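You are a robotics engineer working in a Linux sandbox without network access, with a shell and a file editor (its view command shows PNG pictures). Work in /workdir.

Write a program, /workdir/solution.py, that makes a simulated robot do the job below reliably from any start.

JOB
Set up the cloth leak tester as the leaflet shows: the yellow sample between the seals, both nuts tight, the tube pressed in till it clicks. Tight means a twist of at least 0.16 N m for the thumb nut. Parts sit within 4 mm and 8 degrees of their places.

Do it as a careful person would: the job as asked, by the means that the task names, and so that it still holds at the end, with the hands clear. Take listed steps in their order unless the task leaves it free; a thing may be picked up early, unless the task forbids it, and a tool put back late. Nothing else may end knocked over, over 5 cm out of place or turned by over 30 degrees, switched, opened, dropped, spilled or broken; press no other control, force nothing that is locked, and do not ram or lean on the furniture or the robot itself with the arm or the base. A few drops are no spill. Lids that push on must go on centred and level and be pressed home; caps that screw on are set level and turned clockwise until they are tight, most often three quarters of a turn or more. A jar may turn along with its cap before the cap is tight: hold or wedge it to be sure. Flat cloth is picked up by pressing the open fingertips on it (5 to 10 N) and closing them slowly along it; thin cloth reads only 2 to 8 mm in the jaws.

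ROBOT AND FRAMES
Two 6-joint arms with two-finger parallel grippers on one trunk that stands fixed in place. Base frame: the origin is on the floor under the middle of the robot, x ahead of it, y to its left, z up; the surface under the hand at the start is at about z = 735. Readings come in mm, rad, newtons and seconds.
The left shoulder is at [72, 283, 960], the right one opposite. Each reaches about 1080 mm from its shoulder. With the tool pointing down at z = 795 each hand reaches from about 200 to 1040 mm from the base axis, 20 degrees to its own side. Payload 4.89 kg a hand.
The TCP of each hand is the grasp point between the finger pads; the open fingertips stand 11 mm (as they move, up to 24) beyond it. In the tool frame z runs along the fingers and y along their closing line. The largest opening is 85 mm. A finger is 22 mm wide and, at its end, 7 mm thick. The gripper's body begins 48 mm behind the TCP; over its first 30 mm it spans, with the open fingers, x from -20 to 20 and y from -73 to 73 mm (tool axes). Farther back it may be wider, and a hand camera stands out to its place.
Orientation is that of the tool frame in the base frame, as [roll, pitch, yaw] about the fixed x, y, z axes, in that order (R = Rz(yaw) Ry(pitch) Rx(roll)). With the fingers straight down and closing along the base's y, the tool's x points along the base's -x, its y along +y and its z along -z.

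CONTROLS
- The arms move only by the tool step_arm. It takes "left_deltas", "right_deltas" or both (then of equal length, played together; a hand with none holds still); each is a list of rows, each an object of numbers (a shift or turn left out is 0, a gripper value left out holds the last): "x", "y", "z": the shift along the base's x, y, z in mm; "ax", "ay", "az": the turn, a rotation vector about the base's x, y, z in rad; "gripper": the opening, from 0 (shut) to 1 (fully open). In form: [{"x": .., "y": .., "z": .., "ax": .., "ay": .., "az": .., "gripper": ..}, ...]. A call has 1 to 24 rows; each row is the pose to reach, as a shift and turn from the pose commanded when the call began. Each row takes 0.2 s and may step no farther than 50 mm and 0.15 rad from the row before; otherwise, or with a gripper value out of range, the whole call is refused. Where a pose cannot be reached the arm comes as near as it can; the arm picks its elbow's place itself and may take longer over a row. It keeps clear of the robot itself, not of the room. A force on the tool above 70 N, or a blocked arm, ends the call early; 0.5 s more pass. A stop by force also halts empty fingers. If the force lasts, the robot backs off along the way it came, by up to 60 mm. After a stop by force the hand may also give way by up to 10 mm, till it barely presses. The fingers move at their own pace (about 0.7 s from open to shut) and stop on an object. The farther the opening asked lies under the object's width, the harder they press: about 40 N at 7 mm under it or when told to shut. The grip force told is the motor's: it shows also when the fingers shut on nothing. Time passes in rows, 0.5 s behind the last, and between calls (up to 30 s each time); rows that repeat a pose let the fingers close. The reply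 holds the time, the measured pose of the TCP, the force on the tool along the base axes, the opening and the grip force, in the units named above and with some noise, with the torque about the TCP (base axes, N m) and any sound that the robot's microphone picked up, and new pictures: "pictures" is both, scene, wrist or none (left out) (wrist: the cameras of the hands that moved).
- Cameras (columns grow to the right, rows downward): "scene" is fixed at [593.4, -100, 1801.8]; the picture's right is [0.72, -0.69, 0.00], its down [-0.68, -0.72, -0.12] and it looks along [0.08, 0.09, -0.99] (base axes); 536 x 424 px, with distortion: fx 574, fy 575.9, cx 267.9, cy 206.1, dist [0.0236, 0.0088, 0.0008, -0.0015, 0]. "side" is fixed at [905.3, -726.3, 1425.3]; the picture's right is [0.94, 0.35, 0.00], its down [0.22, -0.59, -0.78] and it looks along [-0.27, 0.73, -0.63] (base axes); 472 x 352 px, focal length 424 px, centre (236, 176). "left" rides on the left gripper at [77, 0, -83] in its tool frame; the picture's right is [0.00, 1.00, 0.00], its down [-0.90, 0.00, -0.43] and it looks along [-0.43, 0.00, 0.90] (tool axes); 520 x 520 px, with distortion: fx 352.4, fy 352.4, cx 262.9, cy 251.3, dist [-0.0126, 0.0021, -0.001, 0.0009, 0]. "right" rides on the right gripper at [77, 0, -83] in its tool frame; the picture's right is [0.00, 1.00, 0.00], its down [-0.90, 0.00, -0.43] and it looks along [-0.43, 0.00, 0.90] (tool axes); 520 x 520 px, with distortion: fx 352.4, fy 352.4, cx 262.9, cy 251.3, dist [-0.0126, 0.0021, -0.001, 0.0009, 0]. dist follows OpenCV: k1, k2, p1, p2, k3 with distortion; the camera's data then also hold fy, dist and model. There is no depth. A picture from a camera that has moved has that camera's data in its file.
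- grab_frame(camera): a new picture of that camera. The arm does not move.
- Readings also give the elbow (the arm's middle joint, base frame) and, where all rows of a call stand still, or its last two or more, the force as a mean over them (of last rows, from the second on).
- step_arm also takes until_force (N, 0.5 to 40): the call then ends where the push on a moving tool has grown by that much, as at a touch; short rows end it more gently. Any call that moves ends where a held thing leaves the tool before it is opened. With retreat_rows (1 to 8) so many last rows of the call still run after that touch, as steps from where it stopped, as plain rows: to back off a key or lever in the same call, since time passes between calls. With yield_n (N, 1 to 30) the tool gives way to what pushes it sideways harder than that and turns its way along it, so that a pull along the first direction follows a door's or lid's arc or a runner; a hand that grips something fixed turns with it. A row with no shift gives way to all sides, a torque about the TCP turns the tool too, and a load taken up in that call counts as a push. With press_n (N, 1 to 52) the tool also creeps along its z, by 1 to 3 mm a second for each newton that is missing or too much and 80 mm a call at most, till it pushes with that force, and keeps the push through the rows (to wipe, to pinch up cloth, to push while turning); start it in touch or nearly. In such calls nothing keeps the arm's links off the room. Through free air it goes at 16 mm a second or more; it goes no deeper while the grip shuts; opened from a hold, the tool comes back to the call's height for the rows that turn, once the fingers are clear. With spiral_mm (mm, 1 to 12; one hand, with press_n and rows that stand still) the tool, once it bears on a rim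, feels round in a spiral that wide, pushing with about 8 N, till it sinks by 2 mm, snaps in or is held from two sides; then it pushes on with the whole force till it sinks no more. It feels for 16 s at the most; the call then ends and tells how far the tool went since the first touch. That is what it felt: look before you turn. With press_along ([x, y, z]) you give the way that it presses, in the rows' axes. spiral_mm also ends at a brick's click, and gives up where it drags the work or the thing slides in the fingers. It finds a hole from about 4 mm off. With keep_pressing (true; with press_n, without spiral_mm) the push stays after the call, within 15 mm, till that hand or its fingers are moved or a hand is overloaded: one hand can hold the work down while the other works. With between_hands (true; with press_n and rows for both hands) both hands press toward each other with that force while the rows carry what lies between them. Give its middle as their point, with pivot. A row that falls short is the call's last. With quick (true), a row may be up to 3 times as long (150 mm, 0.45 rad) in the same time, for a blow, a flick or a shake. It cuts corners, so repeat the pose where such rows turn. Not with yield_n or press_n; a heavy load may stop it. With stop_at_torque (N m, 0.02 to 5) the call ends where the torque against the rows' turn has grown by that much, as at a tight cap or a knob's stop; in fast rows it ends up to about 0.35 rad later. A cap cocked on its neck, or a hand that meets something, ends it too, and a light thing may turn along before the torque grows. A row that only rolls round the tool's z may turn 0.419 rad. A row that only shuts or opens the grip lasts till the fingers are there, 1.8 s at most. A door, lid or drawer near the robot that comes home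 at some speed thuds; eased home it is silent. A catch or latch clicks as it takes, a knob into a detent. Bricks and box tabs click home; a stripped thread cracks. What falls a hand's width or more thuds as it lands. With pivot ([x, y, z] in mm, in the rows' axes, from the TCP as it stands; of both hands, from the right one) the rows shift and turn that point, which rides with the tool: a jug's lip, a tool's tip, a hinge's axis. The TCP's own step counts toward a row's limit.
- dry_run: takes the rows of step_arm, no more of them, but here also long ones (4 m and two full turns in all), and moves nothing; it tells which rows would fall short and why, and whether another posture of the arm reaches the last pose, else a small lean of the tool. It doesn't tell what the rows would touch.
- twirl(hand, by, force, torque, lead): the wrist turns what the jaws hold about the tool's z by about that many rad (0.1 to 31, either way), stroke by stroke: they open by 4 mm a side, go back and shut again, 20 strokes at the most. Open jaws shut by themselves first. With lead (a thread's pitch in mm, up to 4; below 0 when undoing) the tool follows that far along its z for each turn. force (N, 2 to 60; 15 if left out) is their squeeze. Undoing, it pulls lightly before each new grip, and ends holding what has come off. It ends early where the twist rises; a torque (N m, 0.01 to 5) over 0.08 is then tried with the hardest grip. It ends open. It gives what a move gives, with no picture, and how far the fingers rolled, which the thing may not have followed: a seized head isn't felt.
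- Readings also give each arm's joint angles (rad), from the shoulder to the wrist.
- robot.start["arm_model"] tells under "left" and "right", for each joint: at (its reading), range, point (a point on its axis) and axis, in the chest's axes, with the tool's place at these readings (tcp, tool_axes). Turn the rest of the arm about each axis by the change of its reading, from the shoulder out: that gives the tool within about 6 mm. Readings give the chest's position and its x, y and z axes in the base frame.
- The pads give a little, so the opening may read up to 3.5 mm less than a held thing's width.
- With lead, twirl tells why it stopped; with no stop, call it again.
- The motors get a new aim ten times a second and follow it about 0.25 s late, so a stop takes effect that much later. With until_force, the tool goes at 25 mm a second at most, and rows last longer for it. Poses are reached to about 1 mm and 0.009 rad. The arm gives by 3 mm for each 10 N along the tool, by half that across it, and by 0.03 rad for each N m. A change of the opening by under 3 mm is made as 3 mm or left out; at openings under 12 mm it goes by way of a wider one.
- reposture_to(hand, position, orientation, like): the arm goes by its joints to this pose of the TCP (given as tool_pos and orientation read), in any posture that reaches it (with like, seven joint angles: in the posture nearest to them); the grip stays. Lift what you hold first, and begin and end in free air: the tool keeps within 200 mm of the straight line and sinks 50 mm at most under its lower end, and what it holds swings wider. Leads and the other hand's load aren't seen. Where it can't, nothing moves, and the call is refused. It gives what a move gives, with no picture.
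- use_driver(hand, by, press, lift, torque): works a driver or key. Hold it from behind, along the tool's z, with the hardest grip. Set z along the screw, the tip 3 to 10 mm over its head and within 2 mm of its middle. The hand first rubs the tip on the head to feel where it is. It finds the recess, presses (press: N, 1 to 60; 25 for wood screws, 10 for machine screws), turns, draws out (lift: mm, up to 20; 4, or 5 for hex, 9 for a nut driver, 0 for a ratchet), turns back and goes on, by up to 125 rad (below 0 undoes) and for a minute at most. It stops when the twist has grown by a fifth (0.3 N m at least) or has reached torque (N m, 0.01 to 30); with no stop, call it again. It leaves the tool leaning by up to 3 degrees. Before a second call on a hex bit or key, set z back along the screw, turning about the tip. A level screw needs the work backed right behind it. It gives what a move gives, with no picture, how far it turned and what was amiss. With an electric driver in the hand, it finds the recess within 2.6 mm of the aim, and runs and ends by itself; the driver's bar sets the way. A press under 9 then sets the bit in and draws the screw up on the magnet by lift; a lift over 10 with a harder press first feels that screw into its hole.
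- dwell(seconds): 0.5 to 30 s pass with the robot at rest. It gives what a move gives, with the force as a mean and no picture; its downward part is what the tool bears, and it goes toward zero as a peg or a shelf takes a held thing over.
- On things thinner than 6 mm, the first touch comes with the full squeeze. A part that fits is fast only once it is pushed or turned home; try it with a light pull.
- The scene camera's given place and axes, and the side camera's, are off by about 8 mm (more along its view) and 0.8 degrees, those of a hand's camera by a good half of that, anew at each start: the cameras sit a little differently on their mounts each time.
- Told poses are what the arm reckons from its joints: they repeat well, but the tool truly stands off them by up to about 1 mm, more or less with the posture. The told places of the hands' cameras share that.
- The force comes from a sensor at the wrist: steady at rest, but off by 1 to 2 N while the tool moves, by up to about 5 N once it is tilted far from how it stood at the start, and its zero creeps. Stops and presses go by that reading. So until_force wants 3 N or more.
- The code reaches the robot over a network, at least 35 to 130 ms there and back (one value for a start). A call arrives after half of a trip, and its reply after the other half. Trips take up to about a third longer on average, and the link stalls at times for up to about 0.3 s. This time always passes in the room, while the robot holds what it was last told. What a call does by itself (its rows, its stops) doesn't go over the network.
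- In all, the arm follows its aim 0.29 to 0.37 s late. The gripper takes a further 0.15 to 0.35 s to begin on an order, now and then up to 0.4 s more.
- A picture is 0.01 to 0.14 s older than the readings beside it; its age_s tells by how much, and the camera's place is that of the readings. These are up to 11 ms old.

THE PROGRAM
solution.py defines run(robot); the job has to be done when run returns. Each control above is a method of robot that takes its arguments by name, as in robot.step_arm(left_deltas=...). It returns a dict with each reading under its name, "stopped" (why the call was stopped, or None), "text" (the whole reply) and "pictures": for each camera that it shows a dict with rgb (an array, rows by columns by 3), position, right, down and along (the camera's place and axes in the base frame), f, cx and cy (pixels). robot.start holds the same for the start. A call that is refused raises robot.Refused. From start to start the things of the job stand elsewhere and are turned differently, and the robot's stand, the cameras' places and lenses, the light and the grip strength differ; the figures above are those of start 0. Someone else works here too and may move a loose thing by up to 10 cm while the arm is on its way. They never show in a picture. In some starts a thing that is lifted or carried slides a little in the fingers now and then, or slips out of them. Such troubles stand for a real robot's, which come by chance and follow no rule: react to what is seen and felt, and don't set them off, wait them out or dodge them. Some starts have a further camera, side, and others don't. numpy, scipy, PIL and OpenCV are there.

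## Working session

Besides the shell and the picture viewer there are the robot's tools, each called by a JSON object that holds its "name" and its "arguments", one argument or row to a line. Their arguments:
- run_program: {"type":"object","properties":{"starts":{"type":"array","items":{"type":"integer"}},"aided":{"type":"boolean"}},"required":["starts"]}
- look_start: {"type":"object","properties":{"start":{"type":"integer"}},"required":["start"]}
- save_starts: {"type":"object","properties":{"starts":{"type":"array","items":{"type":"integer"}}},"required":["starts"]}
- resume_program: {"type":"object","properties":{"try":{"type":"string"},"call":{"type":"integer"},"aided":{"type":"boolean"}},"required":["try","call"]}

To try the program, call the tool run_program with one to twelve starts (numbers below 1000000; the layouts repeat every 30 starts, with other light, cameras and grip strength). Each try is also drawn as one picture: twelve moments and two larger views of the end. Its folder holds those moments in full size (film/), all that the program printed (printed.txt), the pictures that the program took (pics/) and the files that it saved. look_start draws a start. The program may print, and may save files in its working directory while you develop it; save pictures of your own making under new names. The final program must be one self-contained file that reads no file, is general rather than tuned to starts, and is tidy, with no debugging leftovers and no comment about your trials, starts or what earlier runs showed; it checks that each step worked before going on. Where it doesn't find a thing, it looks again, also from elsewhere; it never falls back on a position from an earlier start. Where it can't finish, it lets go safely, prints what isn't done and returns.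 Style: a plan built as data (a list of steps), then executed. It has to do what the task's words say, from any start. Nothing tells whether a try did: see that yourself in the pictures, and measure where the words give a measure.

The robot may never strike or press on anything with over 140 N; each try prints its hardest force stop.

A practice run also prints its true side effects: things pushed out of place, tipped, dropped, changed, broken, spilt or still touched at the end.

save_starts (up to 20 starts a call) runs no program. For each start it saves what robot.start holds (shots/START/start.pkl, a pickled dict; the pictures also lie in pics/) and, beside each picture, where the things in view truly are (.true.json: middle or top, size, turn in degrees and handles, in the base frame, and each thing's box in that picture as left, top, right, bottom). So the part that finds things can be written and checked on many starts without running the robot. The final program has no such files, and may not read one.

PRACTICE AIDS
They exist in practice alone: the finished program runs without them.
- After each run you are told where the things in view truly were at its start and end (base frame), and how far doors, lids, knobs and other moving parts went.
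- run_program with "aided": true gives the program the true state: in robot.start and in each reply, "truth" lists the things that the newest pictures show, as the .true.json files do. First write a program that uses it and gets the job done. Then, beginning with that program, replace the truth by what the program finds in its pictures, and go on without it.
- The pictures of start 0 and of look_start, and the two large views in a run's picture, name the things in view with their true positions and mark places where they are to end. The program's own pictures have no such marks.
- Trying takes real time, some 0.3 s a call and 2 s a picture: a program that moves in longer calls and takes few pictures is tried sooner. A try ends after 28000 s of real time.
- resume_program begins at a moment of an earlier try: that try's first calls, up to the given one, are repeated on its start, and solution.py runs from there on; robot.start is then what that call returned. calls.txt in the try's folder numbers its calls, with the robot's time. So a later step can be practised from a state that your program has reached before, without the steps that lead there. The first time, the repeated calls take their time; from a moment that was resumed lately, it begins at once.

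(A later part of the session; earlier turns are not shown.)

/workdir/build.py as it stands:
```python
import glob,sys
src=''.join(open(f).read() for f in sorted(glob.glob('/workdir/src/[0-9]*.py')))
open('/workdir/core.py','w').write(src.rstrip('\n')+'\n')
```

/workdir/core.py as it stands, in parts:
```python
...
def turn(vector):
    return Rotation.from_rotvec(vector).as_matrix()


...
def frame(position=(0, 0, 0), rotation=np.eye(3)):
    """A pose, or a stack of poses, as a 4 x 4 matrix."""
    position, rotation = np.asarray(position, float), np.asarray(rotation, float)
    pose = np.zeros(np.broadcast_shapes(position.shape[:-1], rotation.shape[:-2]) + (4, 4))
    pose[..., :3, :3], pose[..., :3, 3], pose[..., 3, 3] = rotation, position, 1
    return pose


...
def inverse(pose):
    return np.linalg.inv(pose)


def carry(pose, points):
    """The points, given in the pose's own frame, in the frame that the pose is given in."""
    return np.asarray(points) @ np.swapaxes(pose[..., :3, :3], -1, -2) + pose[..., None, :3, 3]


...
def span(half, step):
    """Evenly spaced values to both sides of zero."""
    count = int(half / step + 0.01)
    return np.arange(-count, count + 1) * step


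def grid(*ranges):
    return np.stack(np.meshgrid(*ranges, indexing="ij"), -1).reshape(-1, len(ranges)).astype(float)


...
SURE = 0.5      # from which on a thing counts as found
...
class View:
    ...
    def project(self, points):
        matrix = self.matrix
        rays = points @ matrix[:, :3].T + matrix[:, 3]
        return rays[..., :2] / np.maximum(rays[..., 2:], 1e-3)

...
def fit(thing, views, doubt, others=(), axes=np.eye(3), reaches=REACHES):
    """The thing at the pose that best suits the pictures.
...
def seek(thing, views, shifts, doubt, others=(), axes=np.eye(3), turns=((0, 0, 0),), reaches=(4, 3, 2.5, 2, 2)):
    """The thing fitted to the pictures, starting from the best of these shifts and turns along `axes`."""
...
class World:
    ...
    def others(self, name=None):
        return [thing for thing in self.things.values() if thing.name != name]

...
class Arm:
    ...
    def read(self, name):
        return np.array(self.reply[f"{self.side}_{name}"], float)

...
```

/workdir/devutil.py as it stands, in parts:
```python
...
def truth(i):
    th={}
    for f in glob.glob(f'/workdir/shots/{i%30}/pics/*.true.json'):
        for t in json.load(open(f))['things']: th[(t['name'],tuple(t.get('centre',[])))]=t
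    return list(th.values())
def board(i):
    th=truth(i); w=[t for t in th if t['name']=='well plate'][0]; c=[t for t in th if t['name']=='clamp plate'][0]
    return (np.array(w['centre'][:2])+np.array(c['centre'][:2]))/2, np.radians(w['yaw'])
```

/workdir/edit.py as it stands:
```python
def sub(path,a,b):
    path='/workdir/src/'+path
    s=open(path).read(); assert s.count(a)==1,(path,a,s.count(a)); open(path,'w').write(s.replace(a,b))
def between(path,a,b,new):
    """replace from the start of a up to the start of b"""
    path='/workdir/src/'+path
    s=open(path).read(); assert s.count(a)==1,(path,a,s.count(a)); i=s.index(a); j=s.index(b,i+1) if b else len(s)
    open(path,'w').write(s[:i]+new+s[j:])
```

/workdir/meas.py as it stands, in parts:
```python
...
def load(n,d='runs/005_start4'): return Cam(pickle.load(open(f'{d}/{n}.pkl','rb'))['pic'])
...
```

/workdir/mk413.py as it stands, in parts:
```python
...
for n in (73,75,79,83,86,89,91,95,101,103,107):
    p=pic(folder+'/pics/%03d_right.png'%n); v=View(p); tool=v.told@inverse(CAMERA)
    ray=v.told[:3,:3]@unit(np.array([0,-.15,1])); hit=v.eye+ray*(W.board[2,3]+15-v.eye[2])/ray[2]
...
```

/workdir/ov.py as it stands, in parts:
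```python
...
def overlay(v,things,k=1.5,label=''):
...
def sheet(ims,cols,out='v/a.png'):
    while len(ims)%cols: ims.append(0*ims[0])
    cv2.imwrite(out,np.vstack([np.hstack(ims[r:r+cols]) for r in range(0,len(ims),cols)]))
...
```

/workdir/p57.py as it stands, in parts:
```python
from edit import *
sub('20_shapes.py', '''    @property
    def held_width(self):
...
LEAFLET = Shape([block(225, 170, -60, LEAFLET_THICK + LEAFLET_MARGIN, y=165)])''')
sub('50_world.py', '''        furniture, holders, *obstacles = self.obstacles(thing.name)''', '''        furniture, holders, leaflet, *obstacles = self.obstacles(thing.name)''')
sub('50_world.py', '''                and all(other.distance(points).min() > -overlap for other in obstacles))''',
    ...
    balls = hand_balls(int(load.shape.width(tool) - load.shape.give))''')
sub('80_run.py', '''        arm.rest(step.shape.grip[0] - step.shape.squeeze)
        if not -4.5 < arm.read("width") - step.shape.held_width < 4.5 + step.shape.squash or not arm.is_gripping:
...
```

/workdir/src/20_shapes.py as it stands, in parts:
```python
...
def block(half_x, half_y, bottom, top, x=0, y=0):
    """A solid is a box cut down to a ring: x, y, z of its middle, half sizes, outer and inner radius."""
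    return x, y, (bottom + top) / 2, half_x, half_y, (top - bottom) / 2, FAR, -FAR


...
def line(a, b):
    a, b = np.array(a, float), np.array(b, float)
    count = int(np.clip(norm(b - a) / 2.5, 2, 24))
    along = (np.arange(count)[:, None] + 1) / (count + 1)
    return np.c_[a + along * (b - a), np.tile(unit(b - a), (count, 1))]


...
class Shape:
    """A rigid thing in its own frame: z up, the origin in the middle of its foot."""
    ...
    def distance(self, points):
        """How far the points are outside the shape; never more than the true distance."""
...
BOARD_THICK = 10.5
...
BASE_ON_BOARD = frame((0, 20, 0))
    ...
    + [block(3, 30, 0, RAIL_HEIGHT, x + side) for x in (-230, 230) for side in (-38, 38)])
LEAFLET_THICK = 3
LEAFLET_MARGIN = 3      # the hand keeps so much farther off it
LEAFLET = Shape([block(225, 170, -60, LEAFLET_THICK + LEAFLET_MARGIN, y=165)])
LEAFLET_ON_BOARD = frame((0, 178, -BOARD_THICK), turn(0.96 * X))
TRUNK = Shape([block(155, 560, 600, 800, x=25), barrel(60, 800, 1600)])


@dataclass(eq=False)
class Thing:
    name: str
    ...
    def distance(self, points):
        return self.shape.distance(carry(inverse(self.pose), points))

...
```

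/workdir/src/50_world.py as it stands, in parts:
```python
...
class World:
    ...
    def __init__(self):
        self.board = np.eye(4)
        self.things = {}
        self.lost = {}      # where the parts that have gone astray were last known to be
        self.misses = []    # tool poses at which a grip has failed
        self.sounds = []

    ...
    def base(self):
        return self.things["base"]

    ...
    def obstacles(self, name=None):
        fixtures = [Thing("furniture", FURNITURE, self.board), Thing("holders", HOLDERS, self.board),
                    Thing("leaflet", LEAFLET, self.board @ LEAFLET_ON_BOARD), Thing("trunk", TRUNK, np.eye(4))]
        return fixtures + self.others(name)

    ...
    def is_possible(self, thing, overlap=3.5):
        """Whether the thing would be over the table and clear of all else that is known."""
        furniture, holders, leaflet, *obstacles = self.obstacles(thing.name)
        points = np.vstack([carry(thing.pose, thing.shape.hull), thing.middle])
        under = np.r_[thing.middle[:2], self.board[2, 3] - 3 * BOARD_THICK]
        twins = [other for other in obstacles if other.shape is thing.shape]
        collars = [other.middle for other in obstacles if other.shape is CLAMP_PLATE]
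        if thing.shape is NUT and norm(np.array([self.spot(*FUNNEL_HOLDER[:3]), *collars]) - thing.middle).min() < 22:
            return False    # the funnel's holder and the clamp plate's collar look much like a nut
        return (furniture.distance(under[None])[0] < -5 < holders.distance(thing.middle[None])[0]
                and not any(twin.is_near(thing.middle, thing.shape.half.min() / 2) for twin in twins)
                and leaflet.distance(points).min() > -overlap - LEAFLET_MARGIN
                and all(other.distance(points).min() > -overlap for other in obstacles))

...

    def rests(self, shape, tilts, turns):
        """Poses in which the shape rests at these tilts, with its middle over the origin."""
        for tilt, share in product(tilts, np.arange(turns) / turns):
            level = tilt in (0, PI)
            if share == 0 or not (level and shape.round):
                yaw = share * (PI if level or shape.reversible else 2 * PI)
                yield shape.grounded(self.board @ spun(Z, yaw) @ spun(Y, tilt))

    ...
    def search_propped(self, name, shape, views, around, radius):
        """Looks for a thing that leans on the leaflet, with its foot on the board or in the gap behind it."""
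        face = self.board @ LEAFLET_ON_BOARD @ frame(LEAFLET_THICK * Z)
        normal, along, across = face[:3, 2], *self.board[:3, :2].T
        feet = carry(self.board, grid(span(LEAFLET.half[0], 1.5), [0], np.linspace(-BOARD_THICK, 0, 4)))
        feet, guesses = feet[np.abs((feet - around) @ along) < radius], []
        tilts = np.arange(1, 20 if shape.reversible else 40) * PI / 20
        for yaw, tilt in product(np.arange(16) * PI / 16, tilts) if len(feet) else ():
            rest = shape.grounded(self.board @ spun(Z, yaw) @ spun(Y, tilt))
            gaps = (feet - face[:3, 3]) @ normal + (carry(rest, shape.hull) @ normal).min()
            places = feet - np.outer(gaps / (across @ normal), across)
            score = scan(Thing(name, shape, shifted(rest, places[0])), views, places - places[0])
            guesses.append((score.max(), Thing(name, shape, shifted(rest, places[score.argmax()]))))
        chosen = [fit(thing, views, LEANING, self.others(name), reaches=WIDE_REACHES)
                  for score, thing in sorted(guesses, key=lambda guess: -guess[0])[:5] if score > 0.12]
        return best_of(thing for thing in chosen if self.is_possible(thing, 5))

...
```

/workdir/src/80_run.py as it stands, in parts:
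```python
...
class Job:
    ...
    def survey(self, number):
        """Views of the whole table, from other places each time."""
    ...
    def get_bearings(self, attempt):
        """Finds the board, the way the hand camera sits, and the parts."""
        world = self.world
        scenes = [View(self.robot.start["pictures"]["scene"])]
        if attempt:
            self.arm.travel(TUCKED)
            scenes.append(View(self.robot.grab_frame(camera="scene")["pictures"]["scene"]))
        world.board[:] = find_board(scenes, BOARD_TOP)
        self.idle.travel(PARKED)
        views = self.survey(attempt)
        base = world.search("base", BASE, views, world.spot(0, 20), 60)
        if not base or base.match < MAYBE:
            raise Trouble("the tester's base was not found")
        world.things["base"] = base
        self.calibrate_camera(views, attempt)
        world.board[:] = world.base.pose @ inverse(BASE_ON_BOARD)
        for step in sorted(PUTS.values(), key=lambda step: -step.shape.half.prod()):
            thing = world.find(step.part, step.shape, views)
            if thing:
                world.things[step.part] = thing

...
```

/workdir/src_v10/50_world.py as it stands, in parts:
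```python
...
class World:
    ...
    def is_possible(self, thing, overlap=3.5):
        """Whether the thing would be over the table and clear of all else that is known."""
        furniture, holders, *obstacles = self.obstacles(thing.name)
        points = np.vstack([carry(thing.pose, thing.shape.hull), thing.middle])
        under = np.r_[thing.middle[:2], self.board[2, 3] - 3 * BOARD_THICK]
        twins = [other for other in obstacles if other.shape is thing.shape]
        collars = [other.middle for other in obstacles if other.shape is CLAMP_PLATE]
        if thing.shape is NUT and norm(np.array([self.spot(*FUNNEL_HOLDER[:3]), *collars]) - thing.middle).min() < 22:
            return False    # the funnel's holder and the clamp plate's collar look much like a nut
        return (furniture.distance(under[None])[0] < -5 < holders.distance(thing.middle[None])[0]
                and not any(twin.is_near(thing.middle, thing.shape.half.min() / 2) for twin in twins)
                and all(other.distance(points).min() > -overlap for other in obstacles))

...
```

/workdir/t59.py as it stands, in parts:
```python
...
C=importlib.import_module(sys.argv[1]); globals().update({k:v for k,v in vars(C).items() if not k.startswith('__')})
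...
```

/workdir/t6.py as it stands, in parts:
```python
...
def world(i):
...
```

```bash
cd /workdir && cp core_v10.py solution.py; for s in 30 32 34 36; do echo "#### $s"; grep -E '=====|!!!|DROP|found|follow|pick |STOP.*(left|70)' runs/042_start$s/log.txt | grep -v 'fit\[' | sed -E 's/ +/ /g' | cut -c1-110; done
```

```text
#### 30
 found 0.74 [169.9 110. 75.4] tilt 0
===== groove seal 1
 follow seal 1 0.76 [-160. 105. 11.3] tilt 0
!!! cannot leave seal 1
===== groove funnel
 follow funnel 0.76 [250.7 88.1 31.1] tilt 0
 DROP funnel at [-91.9 165.1 55. ]
 found None
 pick right cost 1.0 hand tilt 16 hold tilt 30
 follow funnel 0.71 [-91.6 173.2 30.2] tilt 15
 pick right cost 1.0 hand tilt 16 hold tilt 30
!!! FETCHED funnel
===== groove cup
 follow cup 0.84 [ 78.1 -151.2 23.5] tilt 0
!!! cannot leave cup
===== groove hoop
 follow hoop 0.71 [-330.1 104.6 12.7] tilt 0
!!! cannot leave hoop
===== groove nut 1
 follow nut 1 0.86 [ 155. -110.1 7.7] tilt 0
!!! cannot leave nut 1
#### 32
===== groove tube
 pick right cost 1.1 hand tilt 20 hold tilt 20
 follow tube 0.67 [169.8 110.6 76.1] tilt 0
 pick right cost 1.0 hand tilt 20 hold tilt 20
 DROP tube at [-34.7 183.4 99.9]
 found 0.39 [-6.2 64.3 26.7] tilt 90
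 found 0.35 [ 10.2 -24.5 27.6] tilt 90
 found None
 found None
 found None
 found 0.35 [-12.6 -25.6 27.7] tilt 90
 found None
 pick right cost 3.1 hand tilt 33 hold tilt 60
 follow tube 0.58 [-34.6 207.2 62.3] tilt 29
 pick right cost 3.1 hand tilt 31 hold tilt 60
 follow tube 0.61 [-34.7 205.9 63.3] tilt 29
 pick right cost 3.1 hand tilt 31 hold tilt 60
!!! FETCHED tube
===== groove sleeve 1
 follow sleeve 1 0.85 [-16.7 -66.3 28.2] tilt 0
!!! cannot leave sleeve 1
===== groove hoop
 follow hoop 0.77 [-329.8 104.9 12.5] tilt 0
!!! cannot leave hoop
===== groove seal 1
 follow seal 1 0.79 [-245. 104.8 11.9] tilt 0
!!! cannot leave seal 1
===== groove funnel
 follow funnel 0.74 [ 14.8 133.8 31.4] tilt 0
!!! setting up funnel the funnel is not between the fingers
#### 34
===== groove tube
 follow tube 0.70 [169.5 110.7 74.8] tilt 0
 DROP tube at [-167. 171.2 100.5]
 found 0.37 [-275.9 150.4 12.1] tilt 90
 found None
 found None
 found 0.31 [-589.8 292.5 64.5] tilt 0
 found None
 found 0.36 [ 309.6 -193.4 1.5] tilt 90
 found None
!!! Trouble: the tube is nowhere to be seen
!!! FAILED tube
===== groove cup
 follow cup 0.87 [ -54.9 -141.9 23.4] tilt 0
 DROP cup at [-182.3 165.4 48.5]
 found 0.85 [-187.2 154.3 22.7] tilt 0
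 follow cup 0.85 [-187.3 154.4 22.8] tilt 0
!!! FETCHED cup
===== groove hoop
 follow hoop 0.69 [-329.8 104.9 12.4] tilt 0
 DROP hoop at [-82.8 178.7 30.1]
 found None
 found None
 pick right cost 1.9 hand tilt 7 hold tilt 20
 follow hoop 0.82 [-83.8 170.6 3.3] tilt 11
 follow hoop 0.83 [-83.8 170.7 3.3] tilt 11
!!! FETCHED hoop
===== groove nut 1
 follow nut 1 0.83 [ 169.8 -109.7 7.8] tilt 0
 DROP nut 1 at [-122.8 165.1 32.5]
 found 0.77 [-122.8 164.4 7. ] tilt 1
 follow nut 1 0.78 [-122.6 164.6 7.3] tilt 0
!!! FETCHED nut 1
===== groove sleeve 1
 follow sleeve 1 0.89 [ 78.1 -125.8 27.4] tilt 0
 DROP sleeve 1 at [-86.7 173.4 53.1]
 found None
 found None
 found None
!!! Trouble: the sleeve 1 is nowhere to be seen
!!! FAILED sleeve 1
#### 36
 found 0.79 [170. 110.3 75.4] tilt 0
===== groove nut 1
 follow nut 1 0.86 [187.4 -91.1 7.3] tilt 0
 DROP nut 1 at [-149.7 169.5 32.7]
 found 0.77 [-149.9 169.7 7.2] tilt 5
 follow nut 1 0.75 [-150.2 169.9 7. ] tilt 0
 follow nut 1 0.77 [-150.2 169.9 6.9] tilt 0
!!! FETCHED nut 1
===== groove cup
 follow cup 0.87 [-405.4 70.5 23.5] tilt 0
 DROP cup at [-90. 169.3 47.1]
 found 0.88 [-88.9 157.2 22.7] tilt 0
 follow cup 0.89 [-88.8 157.2 23. ] tilt 0
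!!! FETCHED cup
===== groove hoop
 follow hoop 0.77 [-330.2 104.6 12.5] tilt 0
 DROP hoop at [-117.6 170.7 29.4]
 found 0.87 [-117.5 158. 4.6] tilt 1
 follow hoop 0.87 [-117.6 158.1 4.6] tilt 0
!!! FETCHED hoop
===== groove funnel
 follow funnel 0.79 [364.1 57.1 30.9] tilt 0
 DROP funnel at [-70.2 170.2 55.1]
 found None
 found None
 follow funnel 0.77 [-70.3 176.6 29. ] tilt 8
!!! FETCHED funnel
===== groove seal 1
 follow seal 1 0.78 [-160.3 104.7 10.7] tilt 0
 DROP seal 1 at [-138.7 169.1 28.6]
 found 0.88 [-138.9 167.3 9.1] tilt 18
 follow seal 1 0.88 [-138.8 167.3 9.2] tilt 18
!!! FETCHED seal 1
```

```bash
cd /workdir && tail -14 runs/042_start32/log.txt | cut -c1-170; grep -n -B3 -A12 "nowhere" runs/042_start34/log.txt | grep -E "pictures|fit|!!!" | cut -c1-120; ls runs/042_start32/pics/*.png | tail -4;  ls runs/042_start34/pics/*.png | sed 's/.*pics.//; s/_right.png//' | tr '\n' ' '
```

```text
===== groove funnel
184 t736 w1124 17r  g85 d [-54.4 395.9  92.9] err [ 0.3 -0.3 -0. ] z 903.0 F [-0.5  0.3 -0.1] w 85.1 0.0  
185 t737 w1125 1r {'pictures': 'wrist'}  d [0. 0. 0.] err [ 0.  -0.1  0.3] z 903.3 F [-0.7  0.5 -0.3] w 85.1 0.1  
   fit[<genexpr>] funnel 0.74 tool d [ 0.45  0.08 -0.91] deg [ 0. -0.  0.]
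   follow funnel 0.74 [ 14.8 133.8  31.4] tilt 0
186 t742 w1130 23r {'until_force': 8} g70 d [  9.5   6.  -90.6] err [-0.1  0.5 -0. ] z 812.7 F [ 0.   0.7 -0.4] w 70.1 0.0  
187 t743 w1131 1r {'pictures': 'wrist'}  d [0. 0. 0.] err [0. 0. 0.] z 812.7 F [-0.4  0.3 -0.2] w 70.1 0.0  
   fit[pick_up] funnel 0.05 tool d [-0.56  0.09  0.03] deg [ 0. -0. -0.]
   fit[pick_up] funnel 0.10 tool d [-0.09 -0.15 -0.05] deg [-0.  0.  0.]
!!! setting up funnel the funnel is not between the fingers
  -- recover
188 t745 w1133 3r  g82 d [0. 0. 0.] err [0.  0.1 0. ] z 812.7 F [-0.7  0.6 -0.4] w 81.9 0.1  
189 t749 w1135 14r   d [  0.    0.  104.2] err [-0.2  0.1  0. ] z 916.9 F [-0.9  0.5 -1.4] w 81.9 0.1  
190 t754 w1138 22r  g85 d [-570.  -260.2  240.5] err [ 0.1 -0.1  0.2] z 1157.6 F [-0.8  0.3 -0.1] w 85.1 0.1  
438-   fit[search_propped] tube 0.41 tool d [-0.16  1.3   1.33] deg [0.2 0.5 0. ]
439-   fit[search_propped] tube 0.33 tool d [0.89 0.52 0.59] deg [-0.4  0.7  0.1]
440-   fit[search_propped] tube 0.34 tool d [-0.03  1.16 -0.02] deg [-1.5 -0.4 -0.4]
441:!!! Trouble: the tube is nowhere to be seen
445-!!! FAILED tube
448-131 t575 w1004 1r {'pictures': 'wrist'}  d [0. 0. 0.] err [ 0.   0.  -0.5] z 883.1 F [ 0.1  0.1 -0.6] w 85.2 0.0  
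449-   fit[<genexpr>] cup 0.87 tool d [-0.05  0.07 -0.34] deg [-0.1 -0.1 -0. ]
452-133 t582 w1009 1r {'pictures': 'wrist'}  d [0. 0. 0.] err [0. 0. 0.] z 791.9 F [-0.1  0.8 -0.6] w 64.4 0.0  
453-   fit[pick_up] cup 0.76 tool d [-0.13  0.25  0.54] deg [ 0.1 -0.3  0. ]
908-   fit[search_propped] sleeve 1 0.37 tool d [-0.61  0.52  1.28] deg [-3.4 -2.6 -0.4]
909-   fit[search_propped] sleeve 1 0.25 tool d [-0.58  0.3   1.75] deg [-0.3 -2.3 -0.5]
910-   fit[search_propped] sleeve 1 0.71 tool d [0.62 2.33 7.99] deg [ 3.1 -1.2 -0. ]
911:!!! Trouble: the sleeve 1 is nowhere to be seen
915-!!! FAILED sleeve 1
runs/042_start32/pics/206_right.png
runs/042_start32/pics/210_right.png
runs/042_start32/pics/219_right.png
runs/042_start32/pics/221_right.png
000_left.png 000 000_scene.png 000_side.png 006 008 011 013 016 019 022 025 029 033 036 040 048 051 055 058 060 062 065 068 070 074 078 082 084 087 089 091 093 096 098 100 102 104 107 111 113 115 119 121 123 127 129 131 133 136 138 141 145 147 150 153 155 158 162 165 169 175 177 181 183 185 189 197 199 202 210 212 215 217 219 221 224 226 228 231 234 236 238 240 242 244 246 248 250 252 256 258 260 262 264 266 269 272 274 276 279 287 290 294 301 303 306 309 311 314 322 324 327 334 336 339 341 343 345 347 350 352 354 356 358 360 362 364 366 368 371 373 376 379 383 385 387 389 391 393 395 397 400 
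```

```bash
cd /workdir && cat ov.py; sed -n 425,441p runs/042_start34/log.txt | cut -c1-130; sed -n 895,911p runs/042_start34/log.txt | cut -c1-130
```

```text
"""overlay of the known things on saved looks: ov.py scale cols files (crop with env CROP=x0,y0,x1,y1)"""
import sys,os,pickle
from core import *
SH={s.part:s.shape for s in PLAN}; SH['base']=BASE
def load(f):
    d=pickle.load(open(f,'rb'))
    v=View(d['pic'],d['board'],d['mount'],d['pose'],Thing('f',finger_shape(d['opening']),d['pose']))
    W=World(); W.board=d['board']; W.things={n:Thing(n,SH[n],p) for n,p in d['things'].items()}
    held=d['load'] and Thing(d['load'][0],SH[d['load'][0]],d['pose']@d['load'][1])
    return d,v,W,held
def overlay(v,things,k=1.5,label=''):
    im=cv2.resize(np.clip(v.image[:,:,::-1],0,255).astype(np.uint8),None,fx=k,fy=k,interpolation=cv2.INTER_CUBIC)
    for t in things:
        P,q,_=v.outline(t)
        for p in q[v.shows(P,[o for o in things if o is not t])]: cv2.circle(im,tuple(np.round((p+.5)*k-.5).astype(int)),0,(0,255,0),-1)
    if os.environ.get('CROP'):
        x0,y0,x1,y1=(int(int(a)*k) for a in os.environ['CROP'].split(',')); im=im[y0:y1,x0:x1].copy()
    cv2.putText(im,label,(3,14),0,.5,(0,255,255),1)
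    return im
def sheet(ims,cols,out='v/a.png'):
    while len(ims)%cols: ims.append(0*ims[0])
    cv2.imwrite(out,np.vstack([np.hstack(ims[r:r+cols]) for r in range(0,len(ims),cols)]))
if __name__=='__main__':
    ims=[]
    for f in sys.argv[3:]:
        d,v,W,held=load(f)
        if held: W.things[held.name]=held
        ims.append(overlay(v,list(W.things.values()),float(sys.argv[1]),f[-8:-4]))
    sheet(ims,int(sys.argv[2]))
   fit[<genexpr>] tube 0.38 tool d [0.28 0.16 0.26] deg [-0. -0. -0.]
   fit[<genexpr>] tube 0.27 tool d [ 0.29  0.15 -0.23] deg [-0.1 -0.1 -0.1]
   fit[<genexpr>] tube 0.29 tool d [ 0.01  0.43 -0.31] deg [-0.1 -0.1 -0.2]
   found None
121 t547 w984 22r  g85 d [ 17.2 -28.5  61.3] err [-0.2  0.4  0.2] z 978.1 F [-0.3  0.5 -0.9] w 85.2 0.1  
122 t548 w985 1r {'pictures': 'wrist'}  d [0. 0. 0.] err [ 0.   0.1 -0.3] z 977.8 F [-0.4  0.6 -0.9] w 85.2 0.0  
123 t553 w987 19r  g85 d [ 26.3 -18.8   0.1] err [-0.5 -0.1  0.3] z 978.2 F [-0.1  0.2 -0.2] w 85.2 0.0  
124 t554 w988 1r {'pictures': 'wrist'}  d [0. 0. 0.] err [0.  0.1 0.2] z 978.4 F [-0.2  0.1 -0.3] w 85.2 0.1  
125 t558 w991 17r  g85 d [ 0.8 19.3 -0.1] err [ 0.5  0.4 -0.5] z 977.8 F [ 0.  -0.1 -0.7] w 85.2 0.0  
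126 t562 w993 17r  g85 d [-0.8 16.9  0.1] err [-0.4 -1.  -0.3] z 977.6 F [ 0.2  0.3 -0.8] w 85.2 0.0  
127 t563 w994 1r {'pictures': 'wrist'}  d [0. 0. 0.] err [0.  0.1 0.1] z 977.7 F [ 0.2  0.4 -0.6] w 85.2 0.1  
   fit[search_propped] tube 0.47 tool d [1.09 1.21 0.67] deg [-1.3  0.7  0.1]
   fit[search_propped] tube 0.41 tool d [-0.59  0.13  0.32] deg [-0.5 -0.  -0.1]
   fit[search_propped] tube 0.41 tool d [-0.16  1.3   1.33] deg [0.2 0.5 0. ]
   fit[search_propped] tube 0.33 tool d [0.89 0.52 0.59] deg [-0.4  0.7  0.1]
   fit[search_propped] tube 0.34 tool d [-0.03  1.16 -0.02] deg [-1.5 -0.4 -0.4]
!!! Trouble: the tube is nowhere to be seen
346 t1244 w1651 1r {'pictures': 'wrist'}  d [0. 0. 0.] err [ 0.   0.1 -0.1] z 1104.7 F [ 0.1  1.2 -0.6] w 85.2 0.1  
347 t1247 w1653 9r  g85 d [  -1.  -240.    -0.1] err [ 0.   0.2 -0.1] z 1104.5 F [-1.   0.5 -0.6] w 85.2 0.0  
348 t1248 w1654 1r {'pictures': 'wrist'}  d [0. 0. 0.] err [0.1 0.  0. ] z 1104.5 F [-0.9  0.6 -0.6] w 85.2 0.0  
   fit[<genexpr>] sleeve 1 0.17 tool d [0.07 0.56 0.02] deg [ 0.1 -0.   0.5]
349 t1263 w1672 18r  g85 d [ 273.7  446.2 -126.6] err [-0.7 -0.3 -0.4] z 977.5 F [ 0.4  0.2 -0.8] w 85.2 0.0  
350 t1264 w1673 1r {'pictures': 'wrist'}  d [0. 0. 0.] err [ 0.4 -0.2  0. ] z 977.5 F [ 0.3  0.4 -0.7] w 85.2 0.1  
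351 t1268 w1675 19r  g85 d [ 26.4 -17.8   0.4] err [-0.1  0.3  0.3] z 978.2 F [-0.8  0.7 -1. ] w 85.2 0.1  
352 t1270 w1676 1r {'pictures': 'wrist'}  d [0. 0. 0.] err [0.  0.  0.1] z 978.3 F [-0.6  0.7 -0.7] w 85.2 0.0  
353 t1274 w1679 17r  g85 d [ 0.5 19.1 -0.1] err [ 0.   0.1 -0.4] z 977.8 F [-0.5  0.3 -0.9] w 85.2 0.0  
354 t1278 w1681 17r  g85 d [-0.4 17.1  0.1] err [ 0.3 -0.1  0.4] z 978.3 F [-0.5 -0.5 -0.8] w 85.2 0.0  
355 t1279 w1682 1r {'pictures': 'wrist'}  d [0. 0. 0.] err [ 0.   0.1 -0.1] z 978.2 F [-0.3 -0.2 -0.9] w 85.2 0.0  
   fit[search_propped] sleeve 1 0.37 tool d [-0.79  0.43  0.43] deg [-3.  -3.7 -0.5]
   fit[search_propped] sleeve 1 0.22 tool d [ 0.07 -0.33 -0.57] deg [0.1 0.6 0.1]
   fit[search_propped] sleeve 1 0.37 tool d [-0.61  0.52  1.28] deg [-3.4 -2.6 -0.4]
   fit[search_propped] sleeve 1 0.25 tool d [-0.58  0.3   1.75] deg [-0.3 -2.3 -0.5]
   fit[search_propped] sleeve 1 0.71 tool d [0.62 2.33 7.99] deg [ 3.1 -1.2 -0. ]
!!! Trouble: the sleeve 1 is nowhere to be seen
```

```bash
cd /workdir && OMP_NUM_THREADS=1 python3 ov.py 0.8 3 runs/042_start34/v122.pkl runs/042_start34/v124.pkl runs/042_start34/v350.pkl runs/042_start34/v352.pkl runs/042_start32/v185.pkl runs/042_start32/v187.pkl
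```

```text
(no output)
```

View /workdir/v/a.png

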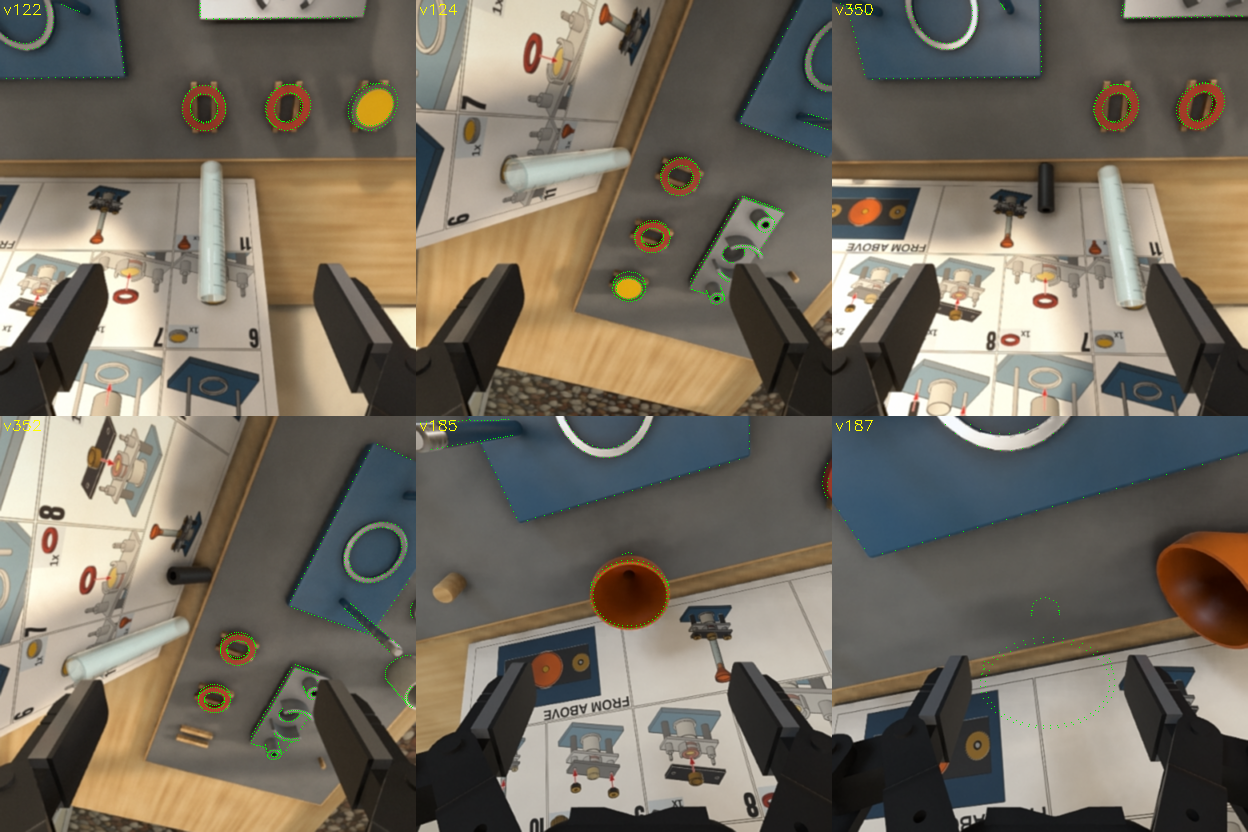

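```bash
cd /workdir && cat devutil.py | head -30; OMP_NUM_THREADS=1 python3 - <<'E'
import json,glob,numpy as np
np.set_printoptions(suppress=True,precision=1,linewidth=200)
for i in range(30):
    T={}
    for f in glob.glob(f'shots/{i}/pics/*.true.json'):
        d=json.load(open(f)); d=d if isinstance(d,list) else d.get('things',d)
        for t in d: T[t['name']]=t
    if i==0: print({k:v for k,v in T.get('tester leaflet',{}).items()}, T['grey work board'])
    if 'tester leaflet' not in T: print(i,'-',end='; '); continue
    b,l=T['grey work board'],T['tester leaflet']
    key=[k for k in b if 'turn' in k][0]
    a=np.radians(b[key]); R=np.array([[np.cos(a),-np.sin(a)],[np.sin(a),np.cos(a)]])
    print(i,(np.array(l['middle'][:2])-b['middle'][:2])@R,l['middle'][2],round(l[key]-b[key],1),l['size'])
E
```

```text
import pickle, json, glob, numpy as np
def start(i): return pickle.load(open(f'/workdir/shots/{i%30}/start.pkl','rb'))
def truth(i):
    th={}
    for f in glob.glob(f'/workdir/shots/{i%30}/pics/*.true.json'):
        for t in json.load(open(f))['things']: th[(t['name'],tuple(t.get('centre',[])))]=t
    return list(th.values())
def board(i):
    th=truth(i); w=[t for t in th if t['name']=='well plate'][0]; c=[t for t in th if t['name']=='clamp plate'][0]
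    return (np.array(w['centre'][:2])+np.array(c['centre'][:2]))/2, np.radians(w['yaw'])
{'name': 'tester leaflet', 'centre': [933.0, 155.0, 868.0], 'size': [420.0, 193.0, 265.0], 'yaw': -45.0, 'tilt': 0, 'foot_top_z': [735.0, 1000.0], 'box': [-8, 186, 285, 525]} {'name': 'grey work board', 'centre': [739.0, -39.0, 753.0], 'size': [840.0, 330.0, 36.0], 'yaw': -45.0, 'tilt': 0, 'foot_top_z': [735.0, 771.0], 'box': [-10, -24, 297, 374]}Traceback (most recent call last):
  File "<stdin>", line 11, in <module>
IndexError: list index out of range
```

```bash
cd /workdir && OMP_NUM_THREADS=1 python3 - <<'E'
import devutil as D,numpy as np
np.set_printoptions(suppress=True,precision=1,linewidth=200)
for i in range(30):
    T={t['name']:t for t in D.truth(i)}
    if 'tester leaflet' not in T: print(i,'-'); continue
    c,a=D.board(i); l=T['tester leaflet']; R=np.array([[np.cos(a),-np.sin(a)],[np.sin(a),np.cos(a)]])
    print(i,(np.array(l['centre'][:2])-c)@R,l['centre'][2],round(l['yaw']-np.degrees(a),1),l['size'])
E
```

```text
0 [  0.  274.4] 868.0 0.0 [420.0, 193.0, 265.0]
1 -
2 [  0.  275.1] 868.0 0.0 [420.0, 193.0, 265.0]
3 -
4 [ -7. 281.] 868.0 -1.0 [420.0, 193.0, 265.0]
5 -
6 [  0. 275.] 868.0 0.0 [420.0, 193.0, 265.0]
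7 -
8 -
9 -
10 -
11 -
12 -
13 -
14 [  0.  274.4] 868.0 0.0 [420.0, 193.0, 265.0]
15 -
16 -
17 -
18 -
19 -
20 -
21 [  0. 275.] 868.0 0.0 [420.0, 193.0, 265.0]
22 [  5.3 277.5] 868.0 0.0 [420.0, 193.0, 265.0]
23 -
24 -
25 [-29.  278.6] 868.0 0.0 [420.0, 193.0, 265.0]
26 [-30. 276.] 868.0 0.0 [420.0, 193.0, 265.0]
27 -
28 -
29 -
```

```bash
cd /workdir && cat > t66.py <<'E'
import sys,glob
from ov import *
np.set_printoptions(suppress=True,precision=1,linewidth=200)
def L(h,n=320): 
    e=[line((x,0,0),(x+h/2,0,0)) for x in np.arange(-h,h,h/2)]+[line((x,y,0),(x,y+n/2,0)) for x in (-h,h) for y in (0,n/2)]
    return Shape([block(h,n/2,-3,0,y=n/2)],e,(),("any",np.array([(0,50,0.)])),round=False)
for run,dx,dy in (('042_start34',-7,6),('042_start36',0,0),('042_start32',0,0),('042_start30',0,0)):
    fs=sorted(glob.glob(f'runs/{run}/v*.pkl'))[9:][::3][:30]
    vs=[load(f)[1] for f in fs]; W=load(fs[0])[2]
    for h in (209,210,211):
        t=Thing('leaflet',L(h),W.board@frame((dx,178.5+dy,-7),turn(.96*X)))
        t=fit(t,vs,(5,5,5,.05,.05,.05),W.others(),reaches=(5,4,4,3,3,2.5,2,2))
        T=inverse(W.board)@t.pose
        print(run,h,'%.2f'%t.match,T[:3,3],np.degrees(Rotation.from_matrix(T[:3,:3]).as_euler('xyz')))
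    if run.endswith('34'): sheet([overlay(v,[t],1) for v in [load(f'runs/{run}/v{n}.pkl')[1] for n in (122,124,346,348)]],2)
E
OMP_NUM_THREADS=1 python3 t66.py
```

```text
042_start34 209 0.59 [ -7.4 185.4  -7.1] [57.4 -0.2 -0.7]
042_start34 210 0.59 [ -7.5 185.2  -6.8] [58.2 -0.1 -0.7]
042_start34 211 0.59 [ -7.1 185.2  -6.7] [59.6  0.  -0.6]
042_start36 209 0.71 [  0.4 178.5  -5.5] [55.3  0.1  0. ]
042_start36 210 0.76 [ -0.4 178.5  -5.5] [56.3  0.1  0. ]
042_start36 211 0.76 [  0.3 178.5  -5.6] [55.9  0.2  0. ]
042_start32 209 0.65 [ -0.7 179.2  -6. ] [54.9 -0.1  0.1]
042_start32 210 0.77 [  0.8 179.2  -6.1] [59.3 -0.2 -0. ]
042_start32 211 0.76 [  0.7 178.9  -5.6] [58.3  0.2  0.3]
042_start30 209 0.73 [ -0.8 178.4  -5.7] [55.5  0.2  0.1]
042_start30 210 0.75 [ -0.1 178.3  -5.6] [56.   0.1  0.1]
042_start30 211 0.77 [  0.5 178.4  -5.7] [56.1  0.2  0.1]
```

View /workdir/v/a.png

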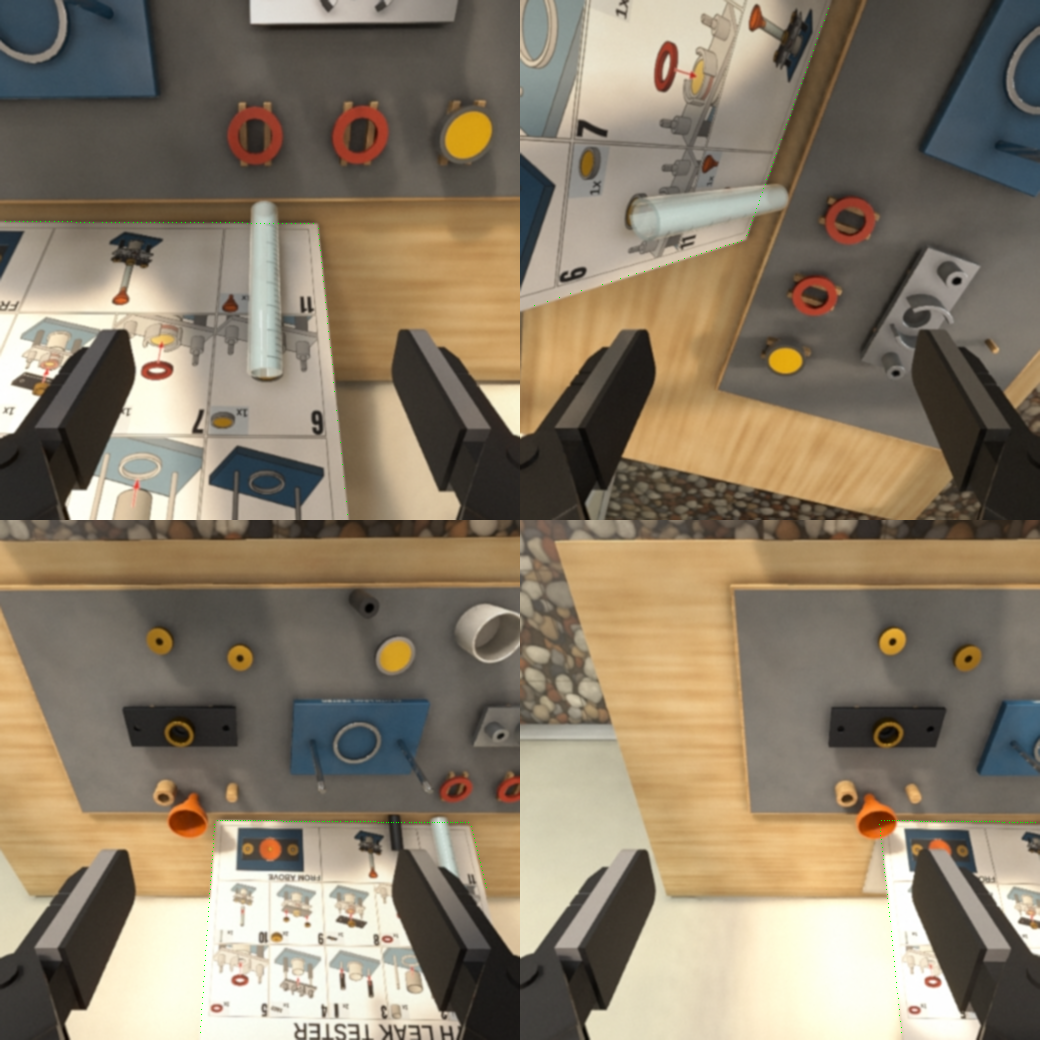

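```bash
cd /workdir && cat > p58.py <<'E'
from edit import *
between('20_shapes.py','LEAFLET_THICK = 3','TRUNK = Shape','''LEAFLET = Shape(
    [block(210, 160, -60, 0, y=160)],
    [line((x, 0, 0), (x + 105, 0, 0)) for x in (-210, -105, 0, 105)]
    + [line((x, y, 0), (x, y + 120, 0)) for x in (-210, 210) for y in (0, 120)], (),
    ("any", np.array([(0, 50, 0)])), round=False)
LEAFLET_ON_BOARD = frame((0, 178.5, -5.7), turn(0.975 * X))
''')
sub('50_world.py','''        self.things = {}
''','''        self.leaflet = LEAFLET_ON_BOARD
        self.things = {}
''')
sub('50_world.py','self.board @ LEAFLET_ON_BOARD), Thing("trunk"','self.board @ self.leaflet), Thing("trunk"')
sub('50_world.py','''        furniture, holders, leaflet, *obstacles = self.obstacles(thing.name)''', '''        furniture, holders, *obstacles = self.obstacles(thing.name)''')
sub('50_world.py','''                and leaflet.distance(points).min() > -overlap - LEAFLET_MARGIN
''','')
sub('50_world.py','''        face = self.board @ LEAFLET_ON_BOARD @ frame(LEAFLET_THICK * Z)
''','''        face = self.board @ self.leaflet
''')
sub('50_world.py','''grid(span(LEAFLET.half[0], 1.5), [0], np.linspace(-BOARD_THICK, 0, 4)))
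''','''grid(self.leaflet[0, 3] + span(LEAFLET.half[0], 1.5), [0],
                                      np.linspace(-BOARD_THICK, 0, 4)))
''')
sub('50_world.py','''    def rests(self, shape, tilts, turns):''','''    def sight_leaflet(self, views):
        """Finds just where the leaflet stands behind the board."""
        leaflet = seek(self.obstacles()[2], views, grid(span(60, 1), span(15, 1), [0]), (3, 3, 0.1, 1e-4, 1e-4, 0.01),
                       self.others(), self.board[:3, :3], grid([0], [0], span(0.06, 0.01)))
        if leaflet.match > SURE:
            self.leaflet = inverse(self.board) @ leaflet.pose

    def rests(self, shape, tilts, turns):''')
sub('80_run.py','''        world.board[:] = world.base.pose @ inverse(BASE_ON_BOARD)
''','''        world.board[:] = world.base.pose @ inverse(BASE_ON_BOARD)
        world.sight_leaflet(views)
''')
E
python3 p58.py && python3 build.py && cat > t67.py <<'E'
import sys; args=sys.argv[1:]; sys.argv=['x','core']
exec(open('t59.py').read().split("if __name__")[0])
seen=set()
old=C.seek
def seek_(t,*a,**k):
    r=old(t,*a,**k)
    if t.name=='leaflet': seek_.m=r.match
    return r
C.seek=seek_
for folder in sorted(glob.glob('runs/03[78]_*')+glob.glob('runs/040_*')+glob.glob('runs/02[6-8]_*'),reverse=True):
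    lay=int(folder.split('start')[1])%30
    if lay in seen and lay not in (4,22,25,26): continue
    try: W,views=survey(folder)
    except Exception as e: print(folder,'skip',e); continue
    seen.add(lay); t=time.time(); W.sight_leaflet(views)
    print(folder[5:],lay,'%.2f'%seek_.m,W.leaflet[:3,3],np.degrees(Rotation.from_matrix(W.leaflet[:3,:3]).as_euler('xyz')),'%.1fs'%(time.time()-t),flush=True)
print(sorted(set(range(30))-seen))
E
OMP_NUM_THREADS=1 python3 t67.py
```

```text
040_start452 2 0.67 [ -1.1 177.9  -5.7] [55.9 -0.   0.2] 0.3s
040_start445 25 0.75 [-28.8 181.2  -5.7] [55.9  0.   0.1] 0.3s
040_start438 18 0.76 [ -0.  178.1  -5.7] [55.9 -0.   0.1] 0.3s
040_start432 12 0.77 [ -5.6 184.9  -5.7] [55.9 -0.   0.6] 0.2s
040_start423 3 0.73 [ 14.6 180.2  -5.7] [55.9  0.  -0.3] 0.3s
040_start421 1 0.68 [ -0.2 178.   -5.7] [55.9  0.   0.1] 0.3s
040_start419 29 0.77 [ -1.  178.4  -5.7] [55.9 -0.   0.1] 0.3s
040_start418 28 0.71 [  0.3 177.7  -5.7] [55.9 -0.   0. ] 0.3s
040_start417 27 0.77 [ -0.  177.9  -5.7] [55.9  0.   0.1] 0.3s
040_start416 26 0.78 [-28.9 178.8  -5.7] [55.9  0.   0.4] 0.3s
040_start414 24 0.74 [ -0.3 177.7  -5.7] [55.9 -0.   0. ] 0.3s
040_start413 23 0.75 [ -1.4 178.1  -5.7] [55.9 -0.   0.1] 0.3s
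038_start382 22 0.79 [  5.3 180.9  -5.7] [55.9 -0.   0.2] 0.3s
038_start380 20 0.74 [ -0.3 177.9  -5.7] [55.9 -0.   0.1] 0.3s
038_start379 19 0.78 [ -0.1 177.4  -5.7] [55.9  0.   0.1] 0.3s
038_start377 17 0.73 [-14.6 180.3  -5.7] [55.9  0.  -0.5] 0.4s
038_start376 16 0.73 [ 20.8 183.   -5.7] [55.9  0.  -0.2] 0.3s
038_start374 14 0.72 [ -0.3 177.7  -5.7] [55.9  0.   0.1] 0.3s
038_start370 10 0.77 [  9.6 185.   -5.7] [55.9 -0.   0.6] 0.3s
038_start367 7 0.75 [ -0.2 177.9  -5.7] [55.9 -0.   0.1] 0.4s
038_start366 6 0.73 [  0.2 178.2  -5.7] [55.9 -0.   0.1] 0.3s
038_start365 5 0.70 [  0.1 178.1  -5.7] [55.9  0.   0. ] 0.3s
038_start360 0 0.74 [ -0.6 177.8  -5.7] [55.9 -0.   0.1] 0.3s
037_start343 13 0.76 [ -0.2 177.1  -5.7] [55.9 -0.   0.1] 0.3s
037_start334 4 0.74 [ -7.1 183.8  -5.7] [55.9  0.  -0.7] 0.3s
037_start325 25 0.76 [-28.1 181.3  -5.7] [55.9  0.   0.1] 0.3s
037_start321 21 0.76 [ -0.2 176.9  -5.7] [55.9  0.   0.1] 0.2s
037_start315 15 0.79 [  0.1 168.1  -5.7] [55.9 -0.  -0.2] 0.3s
037_start311 11 0.81 [ -0.2 168.4  -5.7] [55.9  0.   0. ] 0.3s
037_start309 9 0.81 [-45.4 183.   -5.7] [55.9  0.  -0.4] 0.3s
037_start308 8 0.75 [ -4.3 182.9  -5.7] [55.9 -0.   0.8] 0.3s
[]
```

```bash
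cd /workdir && python3 - <<'E'
from edit import *
between('50_world.py','        leaflet = seek(self.obstacles()[2]','        if leaflet.match','''        shifts, turns = grid(span(70, 1), np.arange(-2, 17), [0]), grid([0], [0], span(0.05, 0.01))
        leaflet = seek(self.obstacles()[2], views, shifts, (2, 2, 0.1, 1e-4, 1e-4, 0.01), self.others(),
                       self.board[:3, :3], turns, (3, 2.5, 2, 2))
''')
E
python3 build.py && cat > t68.py <<'E'
import sys; sys.argv=['x','core']
exec(open('t59.py').read().split("if __name__")[0])
import ov
ims=[]
for folder in ('037_start315','037_start311','037_start309','038_start370','037_start308','040_start432'):
    W,views=survey('runs/'+folder); W.sight_leaflet(views); print(folder,W.leaflet[:3,3])
    im=ov.overlay(views[1],[W.obstacles()[2]],2); 
    q=(views[1].project(carry(W.board@W.leaflet,[(-130,0,0)]))[0]*2).astype(int); im=cv2.copyMakeBorder(im,250,250,250,250,0)
    ims.append(im[q[1]+130:q[1]+400,q[0]+50:q[0]+450])
ov.sheet(ims,3)
E
OMP_NUM_THREADS=1 python3 t68.py
```

```text
037_start315 [  0.2 177.9  -5.7]
037_start311 [  0.3 178.3  -5.7]
037_start309 [-45.5 182.9  -5.7]
038_start370 [  9.7 185.   -5.7]
037_start308 [ -4.3 182.8  -5.7]
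040_start432 [ -5.5 184.9  -5.7]
```

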